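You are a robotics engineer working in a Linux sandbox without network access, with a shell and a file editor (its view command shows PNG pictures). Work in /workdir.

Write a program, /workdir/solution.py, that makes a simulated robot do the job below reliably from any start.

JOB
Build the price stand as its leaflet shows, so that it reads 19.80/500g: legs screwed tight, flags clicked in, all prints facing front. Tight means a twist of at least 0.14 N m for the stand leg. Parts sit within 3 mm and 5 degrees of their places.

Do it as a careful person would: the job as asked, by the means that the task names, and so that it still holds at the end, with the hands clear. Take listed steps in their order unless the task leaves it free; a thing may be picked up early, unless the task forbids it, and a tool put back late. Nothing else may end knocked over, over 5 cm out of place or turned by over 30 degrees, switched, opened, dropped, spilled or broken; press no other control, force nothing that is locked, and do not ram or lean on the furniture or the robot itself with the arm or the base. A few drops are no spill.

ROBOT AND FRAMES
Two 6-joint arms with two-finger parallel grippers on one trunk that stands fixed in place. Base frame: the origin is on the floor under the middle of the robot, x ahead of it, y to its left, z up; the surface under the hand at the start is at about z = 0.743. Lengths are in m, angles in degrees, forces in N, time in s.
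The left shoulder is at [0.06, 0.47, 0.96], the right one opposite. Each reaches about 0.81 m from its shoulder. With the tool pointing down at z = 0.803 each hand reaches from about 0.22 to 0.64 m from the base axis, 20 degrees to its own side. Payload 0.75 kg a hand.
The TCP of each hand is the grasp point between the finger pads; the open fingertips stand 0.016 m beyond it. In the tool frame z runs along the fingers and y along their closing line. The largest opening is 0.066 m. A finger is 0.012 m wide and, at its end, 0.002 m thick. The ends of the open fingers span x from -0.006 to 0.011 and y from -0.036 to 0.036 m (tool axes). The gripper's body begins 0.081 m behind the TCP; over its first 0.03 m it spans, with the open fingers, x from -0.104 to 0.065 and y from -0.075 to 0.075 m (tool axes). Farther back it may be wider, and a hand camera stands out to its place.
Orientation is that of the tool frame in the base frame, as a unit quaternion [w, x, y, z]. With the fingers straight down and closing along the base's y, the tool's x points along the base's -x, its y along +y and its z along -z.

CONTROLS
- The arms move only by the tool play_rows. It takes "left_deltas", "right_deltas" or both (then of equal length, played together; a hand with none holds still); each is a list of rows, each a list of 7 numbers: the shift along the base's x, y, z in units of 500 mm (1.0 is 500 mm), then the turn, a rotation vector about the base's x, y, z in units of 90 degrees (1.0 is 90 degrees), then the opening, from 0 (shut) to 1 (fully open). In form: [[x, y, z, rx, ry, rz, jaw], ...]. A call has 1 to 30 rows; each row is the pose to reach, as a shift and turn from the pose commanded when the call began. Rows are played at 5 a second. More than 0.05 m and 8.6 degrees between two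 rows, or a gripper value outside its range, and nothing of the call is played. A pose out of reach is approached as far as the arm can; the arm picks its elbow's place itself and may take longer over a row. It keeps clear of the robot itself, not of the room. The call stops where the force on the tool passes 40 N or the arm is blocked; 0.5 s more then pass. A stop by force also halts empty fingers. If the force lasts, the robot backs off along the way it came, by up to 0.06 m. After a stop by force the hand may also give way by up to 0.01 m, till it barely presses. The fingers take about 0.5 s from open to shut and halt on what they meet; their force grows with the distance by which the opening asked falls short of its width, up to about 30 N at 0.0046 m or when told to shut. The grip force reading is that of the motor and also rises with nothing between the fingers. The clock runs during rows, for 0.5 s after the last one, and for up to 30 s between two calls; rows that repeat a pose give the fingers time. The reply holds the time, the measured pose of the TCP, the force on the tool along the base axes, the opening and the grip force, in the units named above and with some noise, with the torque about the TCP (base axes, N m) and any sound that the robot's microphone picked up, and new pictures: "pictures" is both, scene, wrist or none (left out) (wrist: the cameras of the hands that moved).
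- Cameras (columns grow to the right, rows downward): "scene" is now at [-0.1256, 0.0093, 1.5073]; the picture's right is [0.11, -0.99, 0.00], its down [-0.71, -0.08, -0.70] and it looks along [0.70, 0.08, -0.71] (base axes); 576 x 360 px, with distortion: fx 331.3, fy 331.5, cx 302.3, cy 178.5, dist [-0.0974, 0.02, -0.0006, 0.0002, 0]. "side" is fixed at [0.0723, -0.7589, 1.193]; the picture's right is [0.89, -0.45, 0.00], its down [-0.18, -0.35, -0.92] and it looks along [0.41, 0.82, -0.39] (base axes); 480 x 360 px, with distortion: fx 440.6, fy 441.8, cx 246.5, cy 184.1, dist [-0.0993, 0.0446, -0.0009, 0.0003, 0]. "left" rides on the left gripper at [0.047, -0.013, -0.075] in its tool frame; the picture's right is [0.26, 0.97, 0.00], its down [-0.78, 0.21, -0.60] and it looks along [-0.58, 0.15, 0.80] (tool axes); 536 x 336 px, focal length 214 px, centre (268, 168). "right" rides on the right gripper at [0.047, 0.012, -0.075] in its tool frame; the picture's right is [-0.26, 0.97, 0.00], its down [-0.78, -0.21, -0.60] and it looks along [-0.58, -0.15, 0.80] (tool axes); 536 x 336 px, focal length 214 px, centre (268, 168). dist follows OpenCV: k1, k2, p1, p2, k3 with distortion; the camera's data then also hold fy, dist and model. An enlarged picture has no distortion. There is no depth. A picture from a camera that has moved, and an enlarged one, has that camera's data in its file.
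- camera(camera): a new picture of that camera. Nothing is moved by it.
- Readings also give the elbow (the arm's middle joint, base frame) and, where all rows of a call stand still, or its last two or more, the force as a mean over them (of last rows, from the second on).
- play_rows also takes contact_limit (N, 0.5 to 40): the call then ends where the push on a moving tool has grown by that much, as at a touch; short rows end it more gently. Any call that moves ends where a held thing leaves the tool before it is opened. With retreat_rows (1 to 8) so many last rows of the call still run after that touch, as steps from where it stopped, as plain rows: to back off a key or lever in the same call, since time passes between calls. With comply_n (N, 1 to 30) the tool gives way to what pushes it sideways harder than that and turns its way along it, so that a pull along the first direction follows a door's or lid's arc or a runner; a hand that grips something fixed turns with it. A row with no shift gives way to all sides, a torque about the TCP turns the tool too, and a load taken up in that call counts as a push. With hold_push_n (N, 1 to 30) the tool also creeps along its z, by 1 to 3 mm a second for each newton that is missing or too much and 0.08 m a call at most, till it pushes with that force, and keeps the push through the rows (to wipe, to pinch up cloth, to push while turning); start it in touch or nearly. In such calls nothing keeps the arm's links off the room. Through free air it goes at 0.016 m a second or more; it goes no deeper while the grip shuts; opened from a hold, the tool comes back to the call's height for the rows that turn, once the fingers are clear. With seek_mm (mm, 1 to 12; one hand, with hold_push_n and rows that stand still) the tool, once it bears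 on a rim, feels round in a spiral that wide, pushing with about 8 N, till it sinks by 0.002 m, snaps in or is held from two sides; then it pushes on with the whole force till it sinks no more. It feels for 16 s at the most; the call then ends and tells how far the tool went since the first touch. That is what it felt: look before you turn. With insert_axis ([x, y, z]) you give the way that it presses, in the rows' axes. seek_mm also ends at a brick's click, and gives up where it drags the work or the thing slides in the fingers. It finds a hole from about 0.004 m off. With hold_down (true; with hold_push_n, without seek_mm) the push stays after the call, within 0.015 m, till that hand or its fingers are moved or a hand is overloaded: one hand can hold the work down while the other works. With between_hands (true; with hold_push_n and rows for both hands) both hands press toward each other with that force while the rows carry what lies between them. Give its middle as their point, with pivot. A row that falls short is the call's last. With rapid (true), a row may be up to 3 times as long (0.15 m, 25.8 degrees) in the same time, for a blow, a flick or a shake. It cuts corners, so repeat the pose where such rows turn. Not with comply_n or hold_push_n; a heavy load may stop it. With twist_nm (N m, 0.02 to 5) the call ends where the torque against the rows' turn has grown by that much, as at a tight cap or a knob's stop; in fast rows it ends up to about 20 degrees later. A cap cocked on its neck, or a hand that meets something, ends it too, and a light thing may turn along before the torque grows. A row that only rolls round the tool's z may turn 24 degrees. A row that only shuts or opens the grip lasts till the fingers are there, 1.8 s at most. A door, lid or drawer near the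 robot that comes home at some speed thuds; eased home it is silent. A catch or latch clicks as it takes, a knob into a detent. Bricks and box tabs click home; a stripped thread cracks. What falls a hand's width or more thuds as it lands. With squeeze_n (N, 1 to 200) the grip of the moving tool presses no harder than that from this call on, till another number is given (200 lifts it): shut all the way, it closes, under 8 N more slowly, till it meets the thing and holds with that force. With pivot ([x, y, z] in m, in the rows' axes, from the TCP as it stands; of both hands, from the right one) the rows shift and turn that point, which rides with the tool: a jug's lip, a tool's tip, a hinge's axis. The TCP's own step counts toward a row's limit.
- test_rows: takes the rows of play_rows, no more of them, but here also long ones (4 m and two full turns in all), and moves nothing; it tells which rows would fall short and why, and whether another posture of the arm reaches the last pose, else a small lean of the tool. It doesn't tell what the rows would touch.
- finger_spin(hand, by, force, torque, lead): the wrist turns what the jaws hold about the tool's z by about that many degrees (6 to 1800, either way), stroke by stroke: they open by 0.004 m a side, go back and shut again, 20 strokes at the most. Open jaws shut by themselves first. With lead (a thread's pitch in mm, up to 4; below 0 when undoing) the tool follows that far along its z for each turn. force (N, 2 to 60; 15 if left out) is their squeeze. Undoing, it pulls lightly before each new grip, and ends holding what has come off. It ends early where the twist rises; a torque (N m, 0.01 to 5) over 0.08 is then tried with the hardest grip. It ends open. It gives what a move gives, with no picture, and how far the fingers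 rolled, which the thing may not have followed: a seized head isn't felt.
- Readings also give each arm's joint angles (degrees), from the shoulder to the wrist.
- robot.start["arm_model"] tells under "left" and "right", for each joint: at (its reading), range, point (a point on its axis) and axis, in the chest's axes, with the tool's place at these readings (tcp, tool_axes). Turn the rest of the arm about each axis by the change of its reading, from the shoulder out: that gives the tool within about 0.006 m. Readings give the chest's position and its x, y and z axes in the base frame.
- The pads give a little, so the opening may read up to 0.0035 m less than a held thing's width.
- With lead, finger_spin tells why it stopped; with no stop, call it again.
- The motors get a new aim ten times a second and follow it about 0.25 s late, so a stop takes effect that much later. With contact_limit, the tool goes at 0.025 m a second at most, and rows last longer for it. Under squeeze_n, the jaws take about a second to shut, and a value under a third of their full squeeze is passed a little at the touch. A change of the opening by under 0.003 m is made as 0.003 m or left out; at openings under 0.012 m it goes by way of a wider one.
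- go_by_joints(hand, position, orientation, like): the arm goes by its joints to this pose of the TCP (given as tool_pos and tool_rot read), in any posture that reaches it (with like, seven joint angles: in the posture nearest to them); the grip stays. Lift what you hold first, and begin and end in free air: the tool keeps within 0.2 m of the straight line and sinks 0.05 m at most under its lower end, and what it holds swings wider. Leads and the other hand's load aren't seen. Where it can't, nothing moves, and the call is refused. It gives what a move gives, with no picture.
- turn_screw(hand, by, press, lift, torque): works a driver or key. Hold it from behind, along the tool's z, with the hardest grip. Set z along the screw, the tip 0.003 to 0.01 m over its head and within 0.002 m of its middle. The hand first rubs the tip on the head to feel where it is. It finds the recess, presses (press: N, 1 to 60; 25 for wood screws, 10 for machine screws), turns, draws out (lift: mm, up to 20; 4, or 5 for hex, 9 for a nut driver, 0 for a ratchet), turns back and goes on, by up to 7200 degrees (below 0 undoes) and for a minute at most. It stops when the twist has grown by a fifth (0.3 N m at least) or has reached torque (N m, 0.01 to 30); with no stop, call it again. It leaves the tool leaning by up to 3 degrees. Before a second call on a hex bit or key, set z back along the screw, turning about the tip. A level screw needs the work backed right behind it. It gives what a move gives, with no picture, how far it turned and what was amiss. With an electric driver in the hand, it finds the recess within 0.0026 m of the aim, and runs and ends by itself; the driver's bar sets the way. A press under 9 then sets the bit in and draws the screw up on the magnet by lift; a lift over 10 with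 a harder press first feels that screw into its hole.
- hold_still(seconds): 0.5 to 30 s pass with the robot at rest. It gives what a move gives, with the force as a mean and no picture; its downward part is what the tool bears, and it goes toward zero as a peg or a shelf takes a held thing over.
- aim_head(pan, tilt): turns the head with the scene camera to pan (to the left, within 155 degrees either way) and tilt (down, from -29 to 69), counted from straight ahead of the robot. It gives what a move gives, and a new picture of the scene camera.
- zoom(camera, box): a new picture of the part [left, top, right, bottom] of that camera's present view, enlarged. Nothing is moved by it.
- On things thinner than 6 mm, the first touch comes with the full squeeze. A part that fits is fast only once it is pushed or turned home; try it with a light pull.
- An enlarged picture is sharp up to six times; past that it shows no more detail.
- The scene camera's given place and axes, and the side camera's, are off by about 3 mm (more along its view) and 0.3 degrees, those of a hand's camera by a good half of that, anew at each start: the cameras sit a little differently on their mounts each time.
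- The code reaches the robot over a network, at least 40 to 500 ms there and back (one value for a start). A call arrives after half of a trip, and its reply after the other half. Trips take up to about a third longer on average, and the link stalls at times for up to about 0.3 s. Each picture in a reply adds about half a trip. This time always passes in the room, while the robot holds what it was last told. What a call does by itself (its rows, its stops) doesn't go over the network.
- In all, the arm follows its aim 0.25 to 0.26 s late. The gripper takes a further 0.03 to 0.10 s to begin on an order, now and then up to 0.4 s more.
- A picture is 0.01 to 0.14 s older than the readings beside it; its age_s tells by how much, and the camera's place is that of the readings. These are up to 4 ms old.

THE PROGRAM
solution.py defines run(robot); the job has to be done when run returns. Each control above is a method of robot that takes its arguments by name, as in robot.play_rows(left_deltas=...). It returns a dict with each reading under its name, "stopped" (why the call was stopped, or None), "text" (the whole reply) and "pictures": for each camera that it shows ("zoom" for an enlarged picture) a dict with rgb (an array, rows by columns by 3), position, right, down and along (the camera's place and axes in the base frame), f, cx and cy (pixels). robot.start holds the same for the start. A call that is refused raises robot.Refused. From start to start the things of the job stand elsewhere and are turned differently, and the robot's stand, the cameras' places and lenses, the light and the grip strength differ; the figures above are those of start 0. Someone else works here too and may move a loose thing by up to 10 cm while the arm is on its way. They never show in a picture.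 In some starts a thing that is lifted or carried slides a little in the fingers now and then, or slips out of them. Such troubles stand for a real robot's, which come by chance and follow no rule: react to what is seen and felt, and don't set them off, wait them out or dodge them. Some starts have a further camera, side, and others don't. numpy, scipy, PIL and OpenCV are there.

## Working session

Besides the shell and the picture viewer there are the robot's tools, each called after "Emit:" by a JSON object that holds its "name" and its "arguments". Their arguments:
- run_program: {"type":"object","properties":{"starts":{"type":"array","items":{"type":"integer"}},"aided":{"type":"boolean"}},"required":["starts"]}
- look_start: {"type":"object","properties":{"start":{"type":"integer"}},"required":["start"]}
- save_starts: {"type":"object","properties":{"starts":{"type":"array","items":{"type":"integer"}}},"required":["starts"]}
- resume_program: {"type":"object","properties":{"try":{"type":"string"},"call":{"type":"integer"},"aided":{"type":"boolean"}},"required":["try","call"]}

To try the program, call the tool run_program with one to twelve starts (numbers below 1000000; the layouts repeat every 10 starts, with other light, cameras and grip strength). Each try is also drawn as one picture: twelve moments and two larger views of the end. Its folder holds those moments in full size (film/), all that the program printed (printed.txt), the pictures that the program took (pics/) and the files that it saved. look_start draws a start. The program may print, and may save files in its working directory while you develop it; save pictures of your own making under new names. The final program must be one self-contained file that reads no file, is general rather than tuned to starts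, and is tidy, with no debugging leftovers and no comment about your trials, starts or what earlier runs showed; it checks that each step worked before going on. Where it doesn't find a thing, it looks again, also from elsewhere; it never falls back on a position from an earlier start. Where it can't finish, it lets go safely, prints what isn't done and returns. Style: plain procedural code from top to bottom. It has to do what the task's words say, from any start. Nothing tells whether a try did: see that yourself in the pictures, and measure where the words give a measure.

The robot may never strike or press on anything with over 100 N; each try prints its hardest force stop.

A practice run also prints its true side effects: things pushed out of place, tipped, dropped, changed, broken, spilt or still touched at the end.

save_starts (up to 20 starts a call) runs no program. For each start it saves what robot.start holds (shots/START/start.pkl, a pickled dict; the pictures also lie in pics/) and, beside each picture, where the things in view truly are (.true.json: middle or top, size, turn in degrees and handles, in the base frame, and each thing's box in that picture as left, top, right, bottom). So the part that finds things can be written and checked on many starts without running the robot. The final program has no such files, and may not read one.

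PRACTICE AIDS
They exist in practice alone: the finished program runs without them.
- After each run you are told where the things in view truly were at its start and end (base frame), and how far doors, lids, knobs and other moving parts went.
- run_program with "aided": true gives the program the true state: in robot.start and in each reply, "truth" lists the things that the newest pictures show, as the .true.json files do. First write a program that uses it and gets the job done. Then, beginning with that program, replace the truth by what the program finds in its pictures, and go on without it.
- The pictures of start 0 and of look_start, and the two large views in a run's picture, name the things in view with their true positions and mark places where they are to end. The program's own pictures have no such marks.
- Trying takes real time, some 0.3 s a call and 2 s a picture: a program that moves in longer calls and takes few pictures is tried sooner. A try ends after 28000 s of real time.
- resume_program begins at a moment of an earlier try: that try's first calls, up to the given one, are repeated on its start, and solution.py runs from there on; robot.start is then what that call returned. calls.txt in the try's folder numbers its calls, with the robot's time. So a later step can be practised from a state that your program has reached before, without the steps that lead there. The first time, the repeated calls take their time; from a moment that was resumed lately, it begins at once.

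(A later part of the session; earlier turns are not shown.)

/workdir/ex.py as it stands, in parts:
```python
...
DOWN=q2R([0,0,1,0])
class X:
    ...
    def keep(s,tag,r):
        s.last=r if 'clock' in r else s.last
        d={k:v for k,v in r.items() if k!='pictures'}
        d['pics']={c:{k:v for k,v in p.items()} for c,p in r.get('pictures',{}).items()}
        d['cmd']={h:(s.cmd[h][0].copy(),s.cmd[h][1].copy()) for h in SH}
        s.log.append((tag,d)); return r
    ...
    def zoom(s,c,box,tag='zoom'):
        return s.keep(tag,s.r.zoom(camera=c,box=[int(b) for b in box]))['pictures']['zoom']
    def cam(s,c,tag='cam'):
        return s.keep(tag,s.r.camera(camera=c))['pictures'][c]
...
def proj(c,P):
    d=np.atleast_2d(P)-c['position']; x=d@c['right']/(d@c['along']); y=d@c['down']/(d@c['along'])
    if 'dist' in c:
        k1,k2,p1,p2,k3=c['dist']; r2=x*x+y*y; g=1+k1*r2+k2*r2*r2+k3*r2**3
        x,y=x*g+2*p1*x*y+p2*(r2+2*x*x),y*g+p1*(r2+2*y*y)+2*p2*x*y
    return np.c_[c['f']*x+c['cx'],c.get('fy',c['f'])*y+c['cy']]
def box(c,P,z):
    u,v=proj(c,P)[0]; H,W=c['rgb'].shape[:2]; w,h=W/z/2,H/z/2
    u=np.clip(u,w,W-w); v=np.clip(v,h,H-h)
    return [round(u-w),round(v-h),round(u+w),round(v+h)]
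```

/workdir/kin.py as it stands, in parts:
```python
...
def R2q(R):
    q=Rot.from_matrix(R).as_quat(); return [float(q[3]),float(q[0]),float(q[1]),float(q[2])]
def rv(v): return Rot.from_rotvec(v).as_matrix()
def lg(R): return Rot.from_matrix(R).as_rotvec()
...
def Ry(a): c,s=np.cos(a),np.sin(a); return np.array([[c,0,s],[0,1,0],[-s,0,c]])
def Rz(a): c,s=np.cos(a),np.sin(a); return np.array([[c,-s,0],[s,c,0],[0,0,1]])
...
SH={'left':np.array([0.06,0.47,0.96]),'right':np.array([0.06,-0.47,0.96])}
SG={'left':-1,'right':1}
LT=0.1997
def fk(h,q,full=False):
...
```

View /workdir/tmp/a.png

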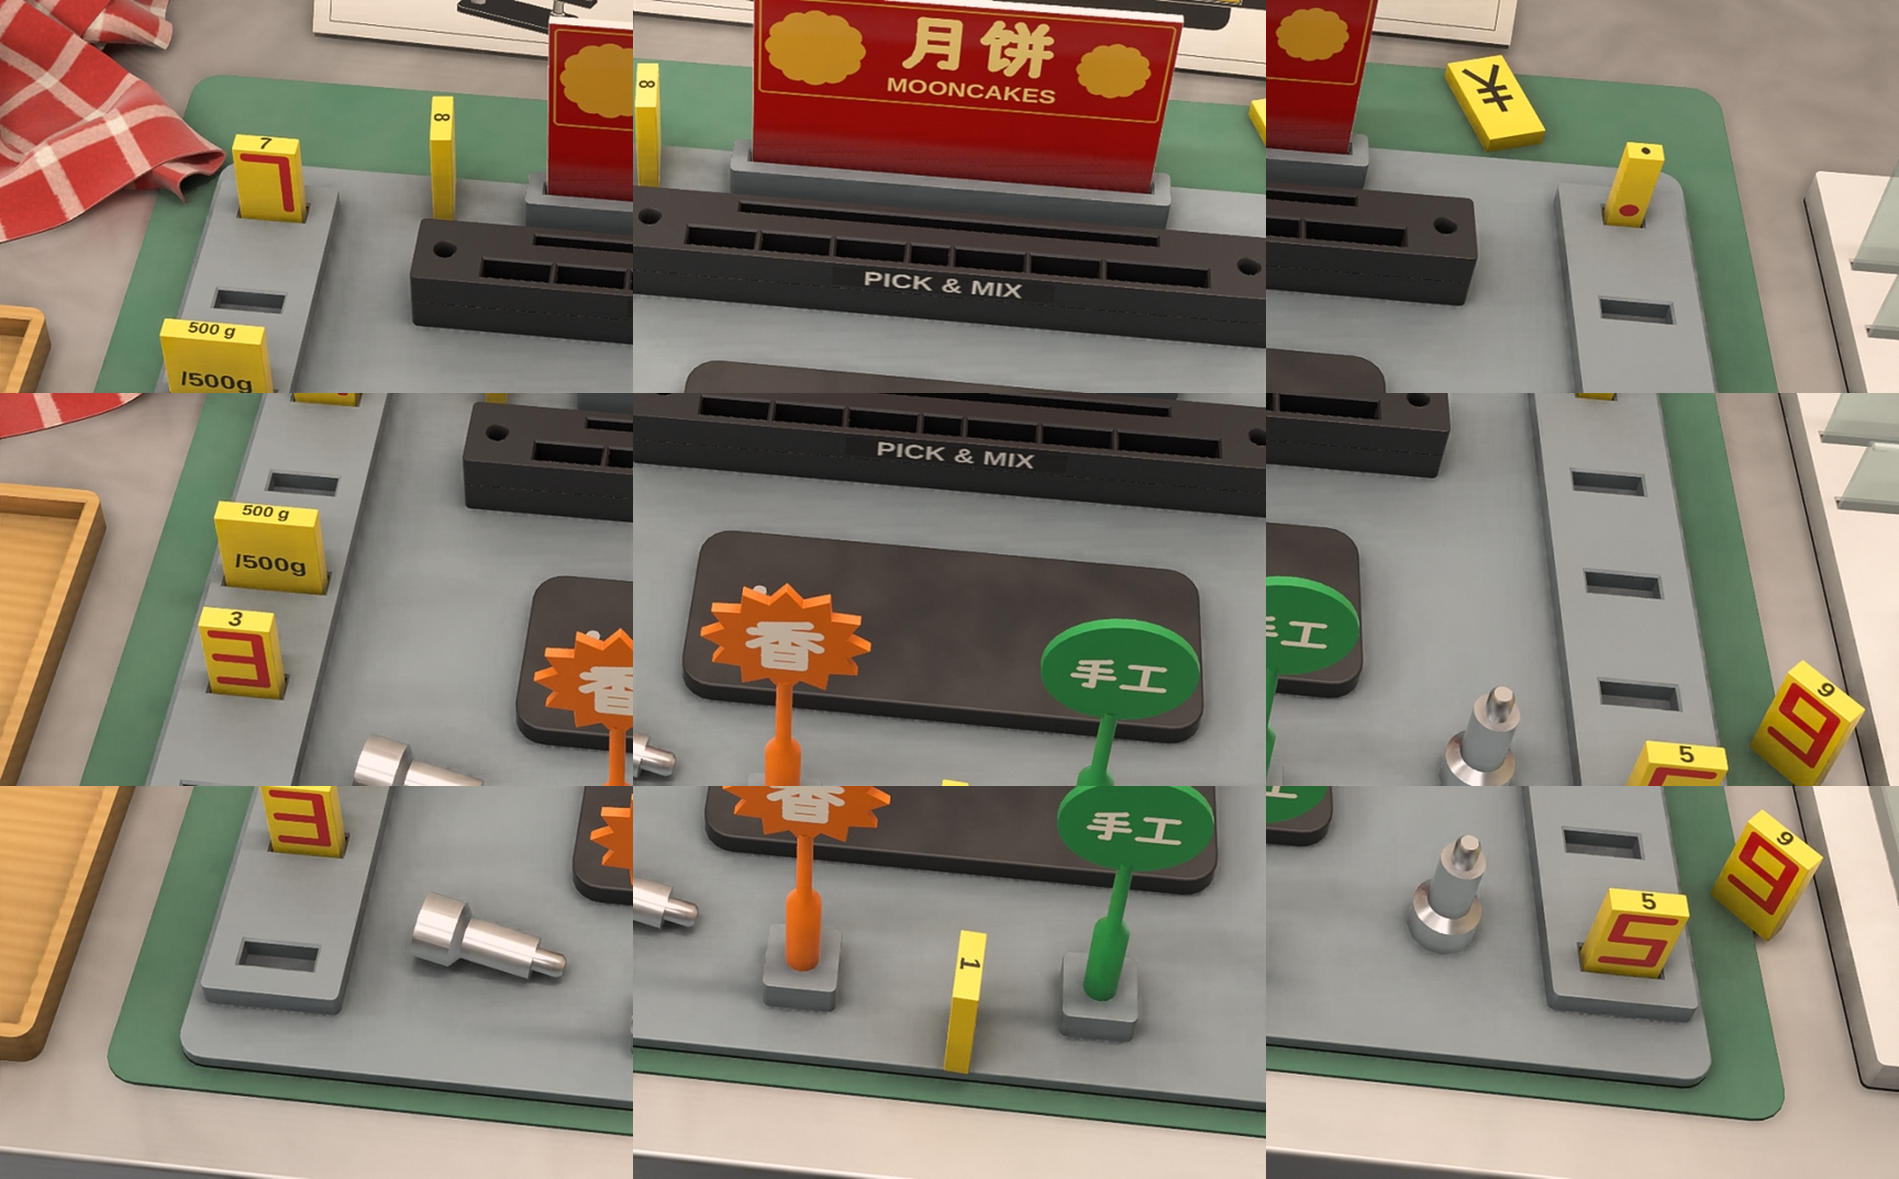

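View /workdir/tmp/b.png

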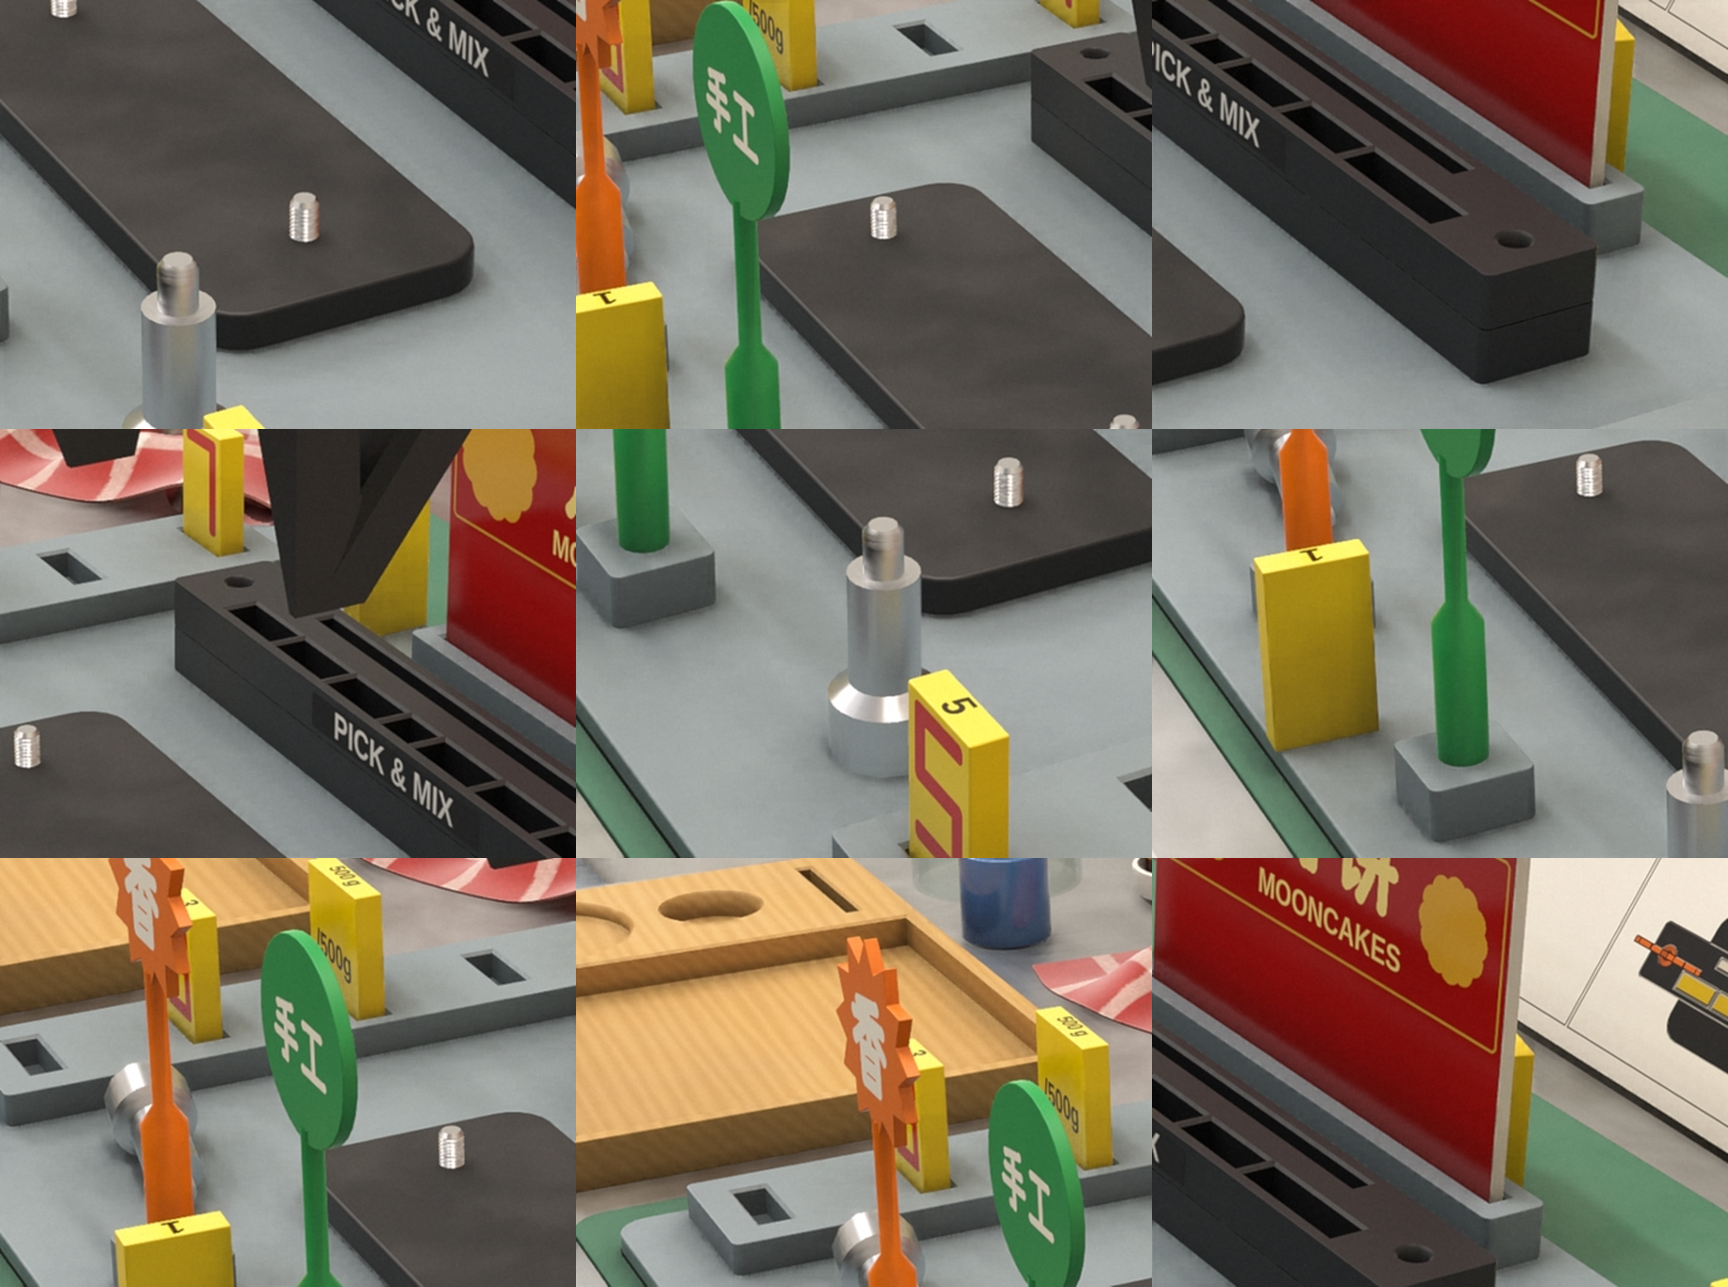

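View /workdir/tmp/c.png

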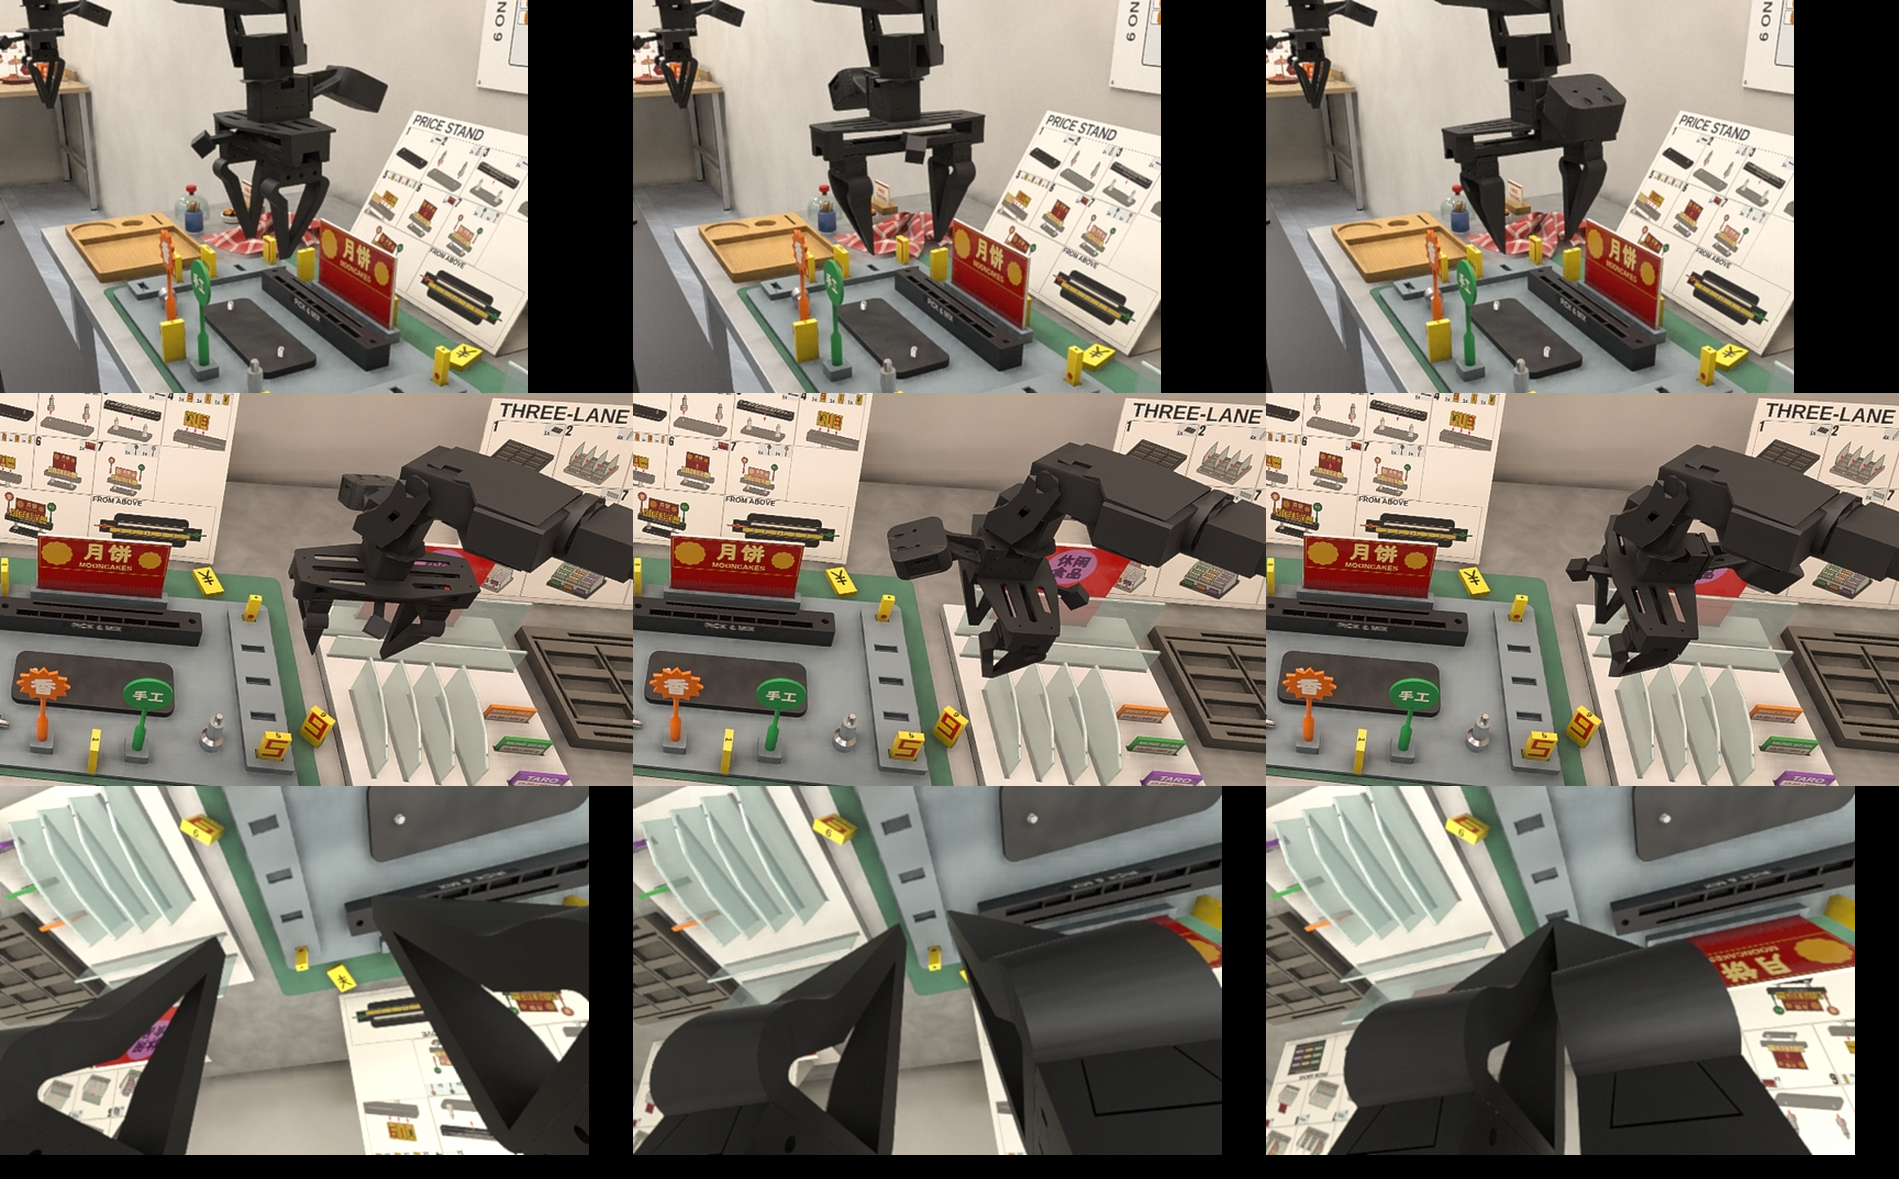

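```bash
cd /workdir; cat > rect.py <<'E'
from ex import *
import cv2
def pics(run,tag=None):
    L=pickle.load(open(f'/workdir/runs/{run}/log.pkl','rb')); out=[]
    for t,d in L:
        for c,p in d['pics'].items():
            if tag is None or t==tag: p['tag']=t; p['cam']=c; p['rd']=d; out.append(p)
    return out
def rect(ps,o,u,v,ur,vr,res,grid=10):
    us=np.arange(ur[0],ur[1],res); vs=np.arange(vr[0],vr[1],res)
    U,V=np.meshgrid(us,vs); P=np.array(o)+(U.reshape(-1,1)*np.array(u)+V.reshape(-1,1)*np.array(v))/1000
    out=np.zeros(U.shape+(3,),np.uint8)
    for c in ps:
        uv=proj(c,P).reshape(U.shape+(2,)).astype(np.float32); H,W=c['rgb'].shape[:2]
        m=(uv[...,0]>1)&(uv[...,0]<W-2)&(uv[...,1]>1)&(uv[...,1]<H-2)
        im=cv2.remap(c['rgb'],uv[...,0]-0.5,uv[...,1]-0.5,cv2.INTER_CUBIC); out[m]=im[m]
    out=(255*(out/255.)**0.6).astype(np.uint8)
    for a in range(int(np.ceil(ur[0]/grid))*grid,int(ur[1]),grid):
        i=int(round((a-ur[0])/res)); out[::3,i]=(0,90,255)
        if a%(2*grid)==0: cv2.putText(out,str(a),(i+1,10),0,0.35,(0,0,255))
    for a in range(int(np.ceil(vr[0]/grid))*grid,int(vr[1]),grid):
        i=int(round((a-vr[0])/res)); out[i,::3]=(0,90,255)
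        if a%(2*grid)==0: cv2.putText(out,str(a),(1,i-1),0,0.35,(0,0,255))
    return out
def save(im,f='/workdir/tmp/a.png'): cv2.imwrite(f,im[...,::-1])
E
python3 - <<'E'
from rect import *
P=pics('004_start0','zoom')
print({k:v for k,v in P[0].items() if k not in('rgb','rd')})
a=rect(P[:9],[0.455,-0.01,0.751],[0,-1,0],[-1,0,0],(-310,310),(-230,220),0.4,20)
b=rect(P[:6],[0.535,-0.01,0.785],[0,-1,0],[-1,0,0],(-155,155),(-25,25),0.2,10)
save(np.vstack([a,b]))
E
```

```text
{'position': array([-0.1256,  0.0093,  1.5073]), 'right': array([ 0.114 , -0.9935,  0.    ]), 'down': array([-0.7086, -0.0813, -0.7009]), 'along': array([ 0.6963,  0.0799, -0.7133]), 'f': 1968.6, 'cx': 481.3, 'cy': 188.1, 'age_s': 0.017, 'tag': 'zoom', 'cam': 'zoom'}
```

View /workdir/tmp/a.png

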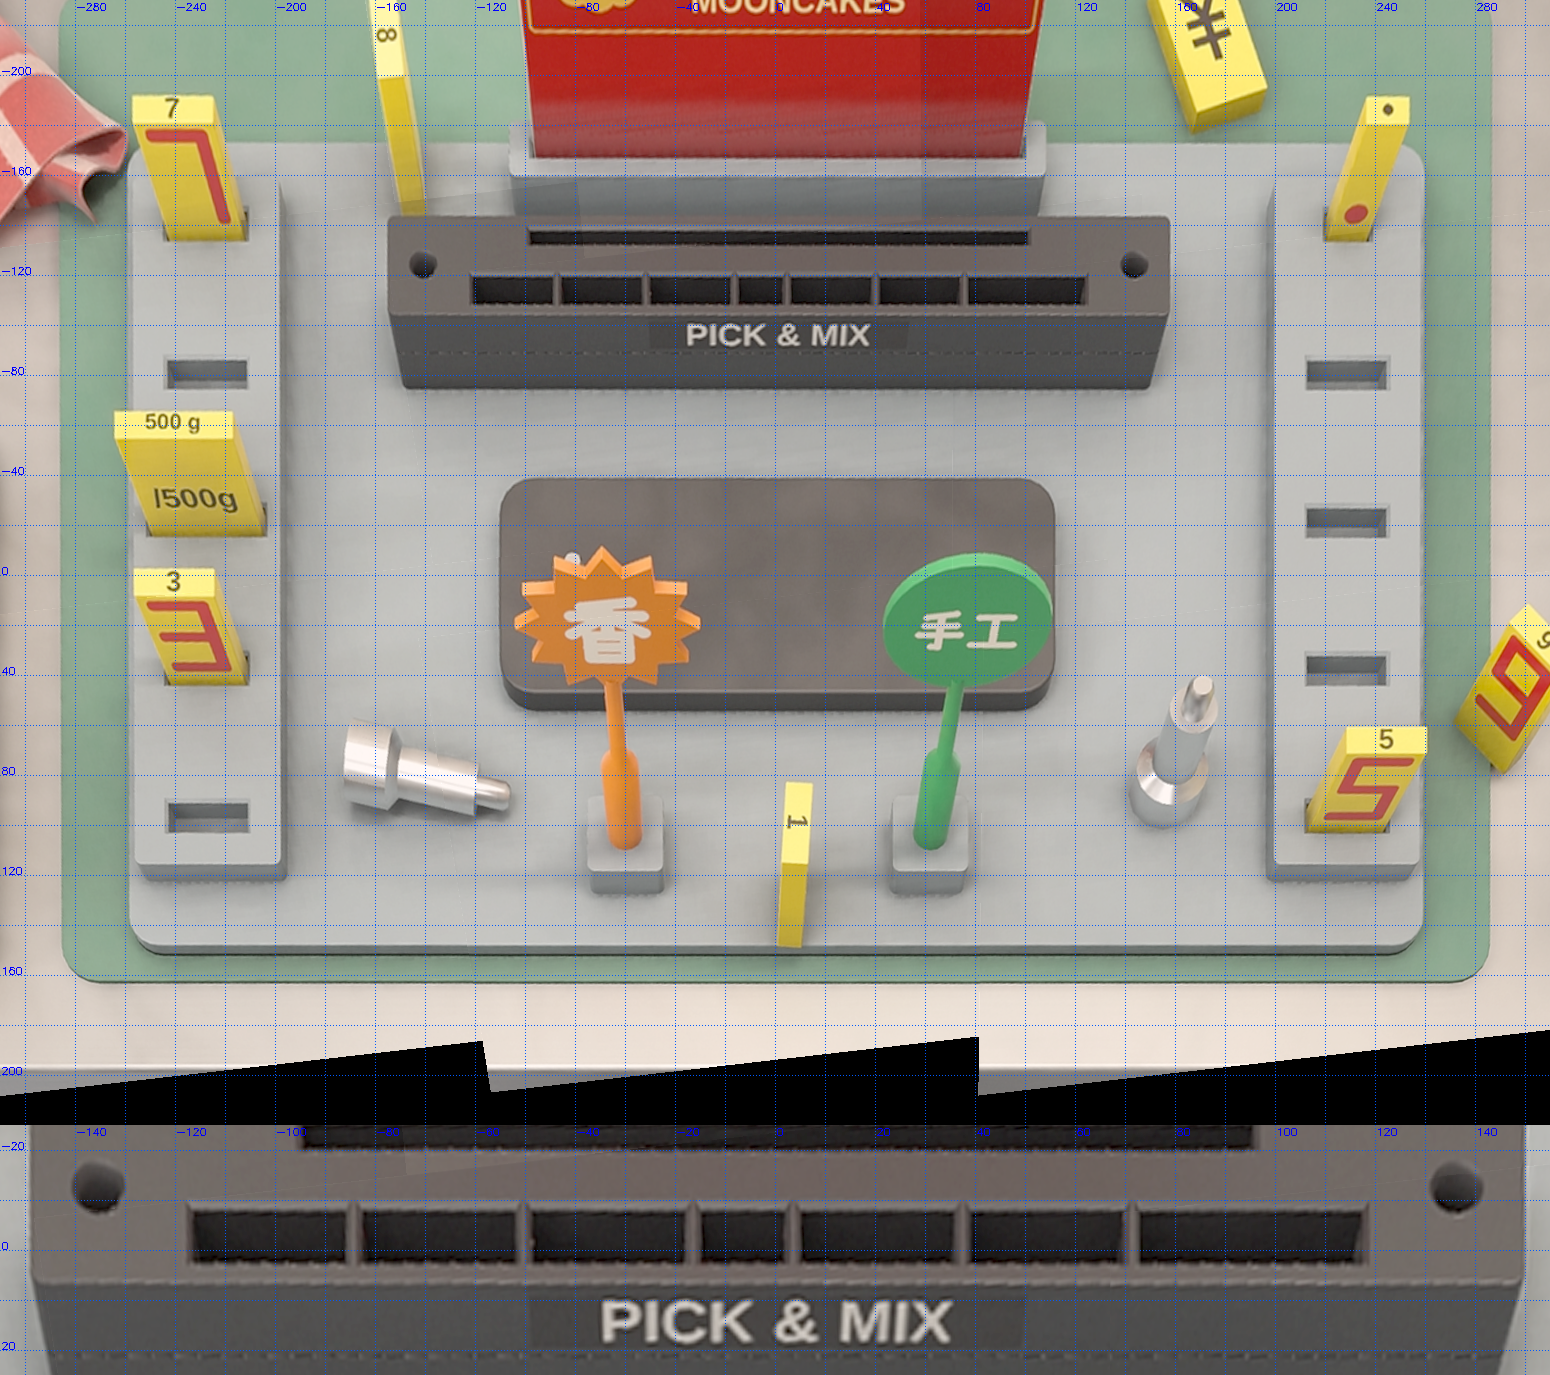

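```bash
cd /workdir; cat >> kin.py <<'E'
LIM=np.radians([[-175,175],[-104,70],[2,178],[-175,175],[-105,126],[-175,175]])
def ik(h,p,R,flip=False):
    s=SG[h]; w=p-LT*R[:,2]-SH[h]; a=np.arctan2(w[1],w[0]); r=np.hypot(w[0],w[1]); d=np.hypot(r,w[2])
    L1=np.hypot(0.05955,0.3); off=np.arctan2(0.05955,0.3)
    c=(d*d-L1*L1-0.09)/(2*L1*0.3)
    if abs(c)>1: return None
    b=np.arccos(c); q2=np.arctan2(r,w[2])-np.arctan2(0.3*np.sin(b),L1+0.3*np.cos(b))-off; q3=b+off
    M=(Rz(a)@Ry(q2+q3)).T@R; g=-1 if flip else 1
    q5=g*np.arccos(np.clip(M[2,2],-1,1)); q4=np.arctan2(g*M[1,2],g*M[0,2]); q6=np.arctan2(g*M[2,1],-g*M[2,0])
    q=np.array([s*a,q2,q3,s*q4,q5,s*q6])
    return q if np.all(q>LIM[:,0]) and np.all(q<LIM[:,1]) else None
E
cat >> ex.py <<'E'
def movej(s,h,q1,hold=2,tag='move',**kw):
    q0=ik(h,*s.cmd[h]); n=1
    while True:
        Ps=[fk(h,q0+(q1-q0)*k/n) for k in range(n+1)]
        if all(np.linalg.norm(a[0]-b[0])<0.045 and np.linalg.norm(lg(a[1]@b[1].T))<8*D for a,b in zip(Ps,Ps[1:])): break
        n+=1
    Ps=Ps[1:]+[Ps[-1]]*hold
    kw.setdefault('pictures','none')
    while Ps:
        part,Ps=Ps[:18],Ps[18:]; p0,R0=s.cmd[h]
        rows=[[float(v) for v in list((p-p0)/0.5)+list(lg(R@R0.T)/(np.pi/2))+[s.jaw[h]]] for p,R in part]
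        r=s.r.play_rows(**{h+'_deltas':rows},**kw); s.cmd[h]=list(part[-1])
        if r['stopped']: print('STOP',r['stopped'])
    return s.keep(tag,r)
X.movej=movej
def gbj(s,h,p,R):
    r=s.r.go_by_joints(hand=h,position=[float(v) for v in p],orientation=R2q(R)); s.cmd[h]=[np.array(p,float),R]; return s.keep('gbj',r)
X.gbj=gbj
E
cat > solution.py <<'E'
import sys; sys.path.insert(0,'/workdir')
from ex import *
CAMP={'left':np.array([0.047,-0.013,-0.075]),'right':np.array([0.047,0.012,-0.075])}
def run(robot):
    x=X(robot); rng=np.random.default_rng(1)
    B=np.array([0.455,-0.01,0.76])
    park={'left':[0.25,0.42,1.08],'right':[0.25,-0.42,1.08]}
    for h in park: x.gbj(h,park[h],DOWN)
    sc=x.cam('scene')
    for X_ in (0.54,0.37):
        for Y_ in (0.13,-0.15):
            x.zoom('scene',box(sc,[X_,Y_,0.78],4),'scene')
    for h in ('right','left'):
        qs=[]
        while len(qs)<36:
            p=np.array([rng.uniform(0.28,0.55),-SG[h]*rng.uniform(-0.05,0.3),rng.uniform(0.98,1.02)])
            t=rng.uniform(0,65)*D*(rng.random()<0.85); az=rng.uniform(-np.pi,np.pi)
            R=rv([t*np.cos(az),t*np.sin(az),0])@Rz(rng.uniform(-np.pi,np.pi))@DOWN
            q=ik(h,p,R)
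            if q is None or q[2]<25*D or q[4]<20*D or q[4]>118*D or abs(q[3])>110*D or abs(q[5])>165*D: continue
            c=p+R@CAMP[h]; d=R@np.array([-0.2,0,0.98])
            hit=c+d*(0.76-c[2])/d[2]
            if d[2]>-0.35 or abs(hit[0]-B[0])>0.16 or abs(hit[1]-B[1])>0.25: continue
            qs.append(q)
        q0=ik(h,*x.cmd[h])
        while qs:
            k=int(np.argmin([np.abs((q-q0)*[2,2,2,1,1,0.6]).max() for q in qs])); q1=qs.pop(k)
            zs=min(fk(h,q0+(q1-q0)*u)[0][2] for u in np.linspace(0,1,20))
            if zs<0.97:
                qm=(q0+q1)/2; qm[1]-=(0.985-zs)/0.4; x.movej(h,qm,hold=0)
            q0=q1
            x.movej(h,q0,hold=3)
            x.cam(h,'cal_'+h)
            x.zoom(h,[134,0,402,168],'calz_'+h)
        x.movej(h,ik(h,np.array(park[h]),DOWN))
    x.save()
E
```

```text
(no output)
```

Emit:
{"name": "run_program", "arguments": {"starts": [0,10,20]}}

```text
start 0: the program ran to its end; ended at 282 s after 232 calls; force stops 0; side effects: none; picture: runs/005_start0/film.png
truly, at the start (base frame, m): tile rail middle [0.535, -0.01, 0.768], turned -90.0 degrees; yuan tile middle [0.656, -0.183, 0.748], turned -71.0 degrees; number one tile middle [0.309, -0.016, 0.779], turned 177.0 degrees; number nine tile middle [0.382, -0.298, 0.771], turned -136.0 degrees; point tile middle [0.571, -0.235, 0.78], turned -90.0 degrees; number eight tile middle [0.599, 0.136, 0.779], turned -174.0 degrees; number zero tile middle [0.625, -0.064, 0.771], turned -108.0 degrees; weight tile middle [0.455, 0.215, 0.78], turned -90.0 degrees; red name card middle [0.595, -0.01, 0.814], turned -90.0 degrees; stand leg middle [0.354, 0.127, 0.762], turned -173.0 degrees; stand leg middle [0.355, -0.165, 0.782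], turned -90.0 degrees; orange star flag middle [0.33, 0.05, 0.832], turned -90.0 degrees; green round flag middle [0.33, -0.07, 0.831], turned -90.0 degrees; number five tile middle [0.339, -0.235, 0.78], turned -90.0 degrees; number three tile middle [0.397, 0.215, 0.78], turned -90.0 degrees; stand foot middle [0.43, -0.01, 0.763], turned -90.0 degrees
truly, at the end (base frame, m): tile rail middle [0.535, -0.01, 0.768], turned -90.0 degrees; yuan tile middle [0.656, -0.183, 0.748], turned -71.0 degrees; number one tile middle [0.309, -0.016, 0.779], turned 177.0 degrees; number nine tile middle [0.382, -0.298, 0.771], turned -136.0 degrees; point tile middle [0.571, -0.235, 0.78], turned -90.0 degrees; number eight tile middle [0.599, 0.136, 0.779], turned -174.0 degrees; number zero tile middle [0.625, -0.064, 0.771], turned -108.0 degrees; weight tile middle [0.455, 0.215, 0.78], turned -90.0 degrees; red name card middle [0.595, -0.01, 0.814], turned -90.0 degrees; stand leg middle [0.354, 0.127, 0.762], turned -173.0 degrees; stand leg middle [0.355, -0.165, 0.782], turned -90.0 degrees; orange star flag middle [0.33, 0.05, 0.832], turned -90.0 degrees; green round flag middle [0.33, -0.07, 0.831], turned -90.0 degrees; clear divider middle [0.39, -0.436, 0.79], turned 0.0 degrees; clear divider middle [0.39, -0.398, 0.79], turned 0.0 degrees; clear divider middle [0.39, -0.474, 0.79], turned 0.0 degrees

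start 10: the program ran to its end; ended at 236 s after 232 calls; force stops 0; side effects: none; picture: runs/005_start10/film.png
truly, at the start (base frame, m): tile rail middle [0.535, -0.01, 0.768], turned -90.0 degrees; yuan tile middle [0.656, -0.183, 0.748], turned -71.0 degrees; number one tile middle [0.309, -0.016, 0.779], turned 176.0 degrees; number nine tile middle [0.382, -0.298, 0.771], turned -136.0 degrees; point tile middle [0.571, -0.235, 0.78], turned -90.0 degrees; number eight tile middle [0.599, 0.136, 0.779], turned -174.0 degrees; number zero tile middle [0.625, -0.064, 0.771], turned -108.0 degrees; weight tile middle [0.455, 0.215, 0.78], turned -90.0 degrees; red name card middle [0.595, -0.01, 0.814], turned -90.0 degrees; stand leg middle [0.354, 0.127, 0.762], turned -173.0 degrees; stand leg middle [0.355, -0.165, 0.782], turned -90.0 degrees; orange star flag middle [0.33, 0.05, 0.832], turned -90.0 degrees; green round flag middle [0.33, -0.07, 0.831], turned -90.0 degrees; number five tile middle [0.339, -0.235, 0.78], turned -90.0 degrees; clear divider middle [0.39, -0.36, 0.79], turned 0.0 degrees; number three tile middle [0.397, 0.215, 0.78], turned -90.0 degrees
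truly, at the end (base frame, m): tile rail middle [0.535, -0.01, 0.768], turned -90.0 degrees; yuan tile middle [0.656, -0.183, 0.748], turned -71.0 degrees; number one tile middle [0.309, -0.016, 0.779], turned 176.0 degrees; number nine tile middle [0.382, -0.298, 0.771], turned -136.0 degrees; point tile middle [0.571, -0.235, 0.78], turned -90.0 degrees; number eight tile middle [0.599, 0.136, 0.779], turned -174.0 degrees; number zero tile middle [0.625, -0.064, 0.771], turned -108.0 degrees; weight tile middle [0.455, 0.215, 0.78], turned -90.0 degrees; red name card middle [0.595, -0.01, 0.814], turned -90.0 degrees; stand leg middle [0.354, 0.127, 0.762], turned -173.0 degrees; stand leg middle [0.355, -0.165, 0.782], turned -90.0 degrees; orange star flag middle [0.33, 0.05, 0.832], turned -90.0 degrees; green round flag middle [0.33, -0.07, 0.831], turned -90.0 degrees; clear divider middle [0.39, -0.436, 0.79], turned 0.0 degrees; clear divider middle [0.39, -0.398, 0.79], turned 0.0 degrees; clear divider middle [0.39, -0.474, 0.79], turned 0.0 degrees

start 20: the program ran to its end; ended at 209 s after 232 calls; force stops 0; side effects: none; picture: runs/005_start20/film.png
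truly, at the start (base frame, m): tile rail middle [0.535, -0.01, 0.768], turned -90.0 degrees; yuan tile middle [0.656, -0.183, 0.748], turned -71.0 degrees; number one tile middle [0.309, -0.016, 0.779], turned 177.0 degrees; number nine tile middle [0.382, -0.298, 0.771], turned -136.0 degrees; point tile middle [0.571, -0.235, 0.78], turned -90.0 degrees; number eight tile middle [0.599, 0.136, 0.779], turned -174.0 degrees; number zero tile middle [0.625, -0.064, 0.771], turned -108.0 degrees; weight tile middle [0.455, 0.215, 0.78], turned -90.0 degrees; red name card middle [0.595, -0.01, 0.814], turned -90.0 degrees; stand leg middle [0.354, 0.127, 0.762], turned -173.0 degrees; stand leg middle [0.355, -0.165, 0.782], turned -90.0 degrees; orange star flag middle [0.33, 0.05, 0.832], turned -90.0 degrees; green round flag middle [0.33, -0.07, 0.831], turned -90.0 degrees; number three tile middle [0.397, 0.215, 0.78], turned -90.0 degrees; number five tile middle [0.339, -0.235, 0.78], turned -90.0 degrees; stand foot middle [0.43, -0.01, 0.763], turned -90.0 degrees
truly, at the end (base frame, m): tile rail middle [0.535, -0.01, 0.768], turned -90.0 degrees; yuan tile middle [0.656, -0.183, 0.748], turned -71.0 degrees; number one tile middle [0.309, -0.016, 0.779], turned 177.0 degrees; number nine tile middle [0.382, -0.298, 0.771], turned -136.0 degrees; point tile middle [0.571, -0.235, 0.78], turned -90.0 degrees; number eight tile middle [0.599, 0.136, 0.779], turned -174.0 degrees; number zero tile middle [0.625, -0.064, 0.771], turned -108.0 degrees; weight tile middle [0.455, 0.215, 0.78], turned -90.0 degrees; red name card middle [0.595, -0.01, 0.814], turned -90.0 degrees; stand leg middle [0.354, 0.127, 0.762], turned -173.0 degrees; stand leg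 middle [0.355, -0.165, 0.782], turned -90.0 degrees; orange star flag middle [0.33, 0.05, 0.832], turned -90.0 degrees; green round flag middle [0.33, -0.07, 0.831], turned -90.0 degrees; clear divider middle [0.39, -0.436, 0.79], turned 0.0 degrees; clear divider middle [0.39, -0.398, 0.79], turned 0.0 degrees; clear divider middle [0.39, -0.474, 0.79], turned 0.0 degrees
```

```bash
cd /workdir; ls runs; df -h . | tail -1; du -sh runs
```

```text
002_start0
003_start0
004_start0
005_start0
005_start10
005_start20
/dev/vda        252G  1.8G   80G   3% /
406M	runs
```

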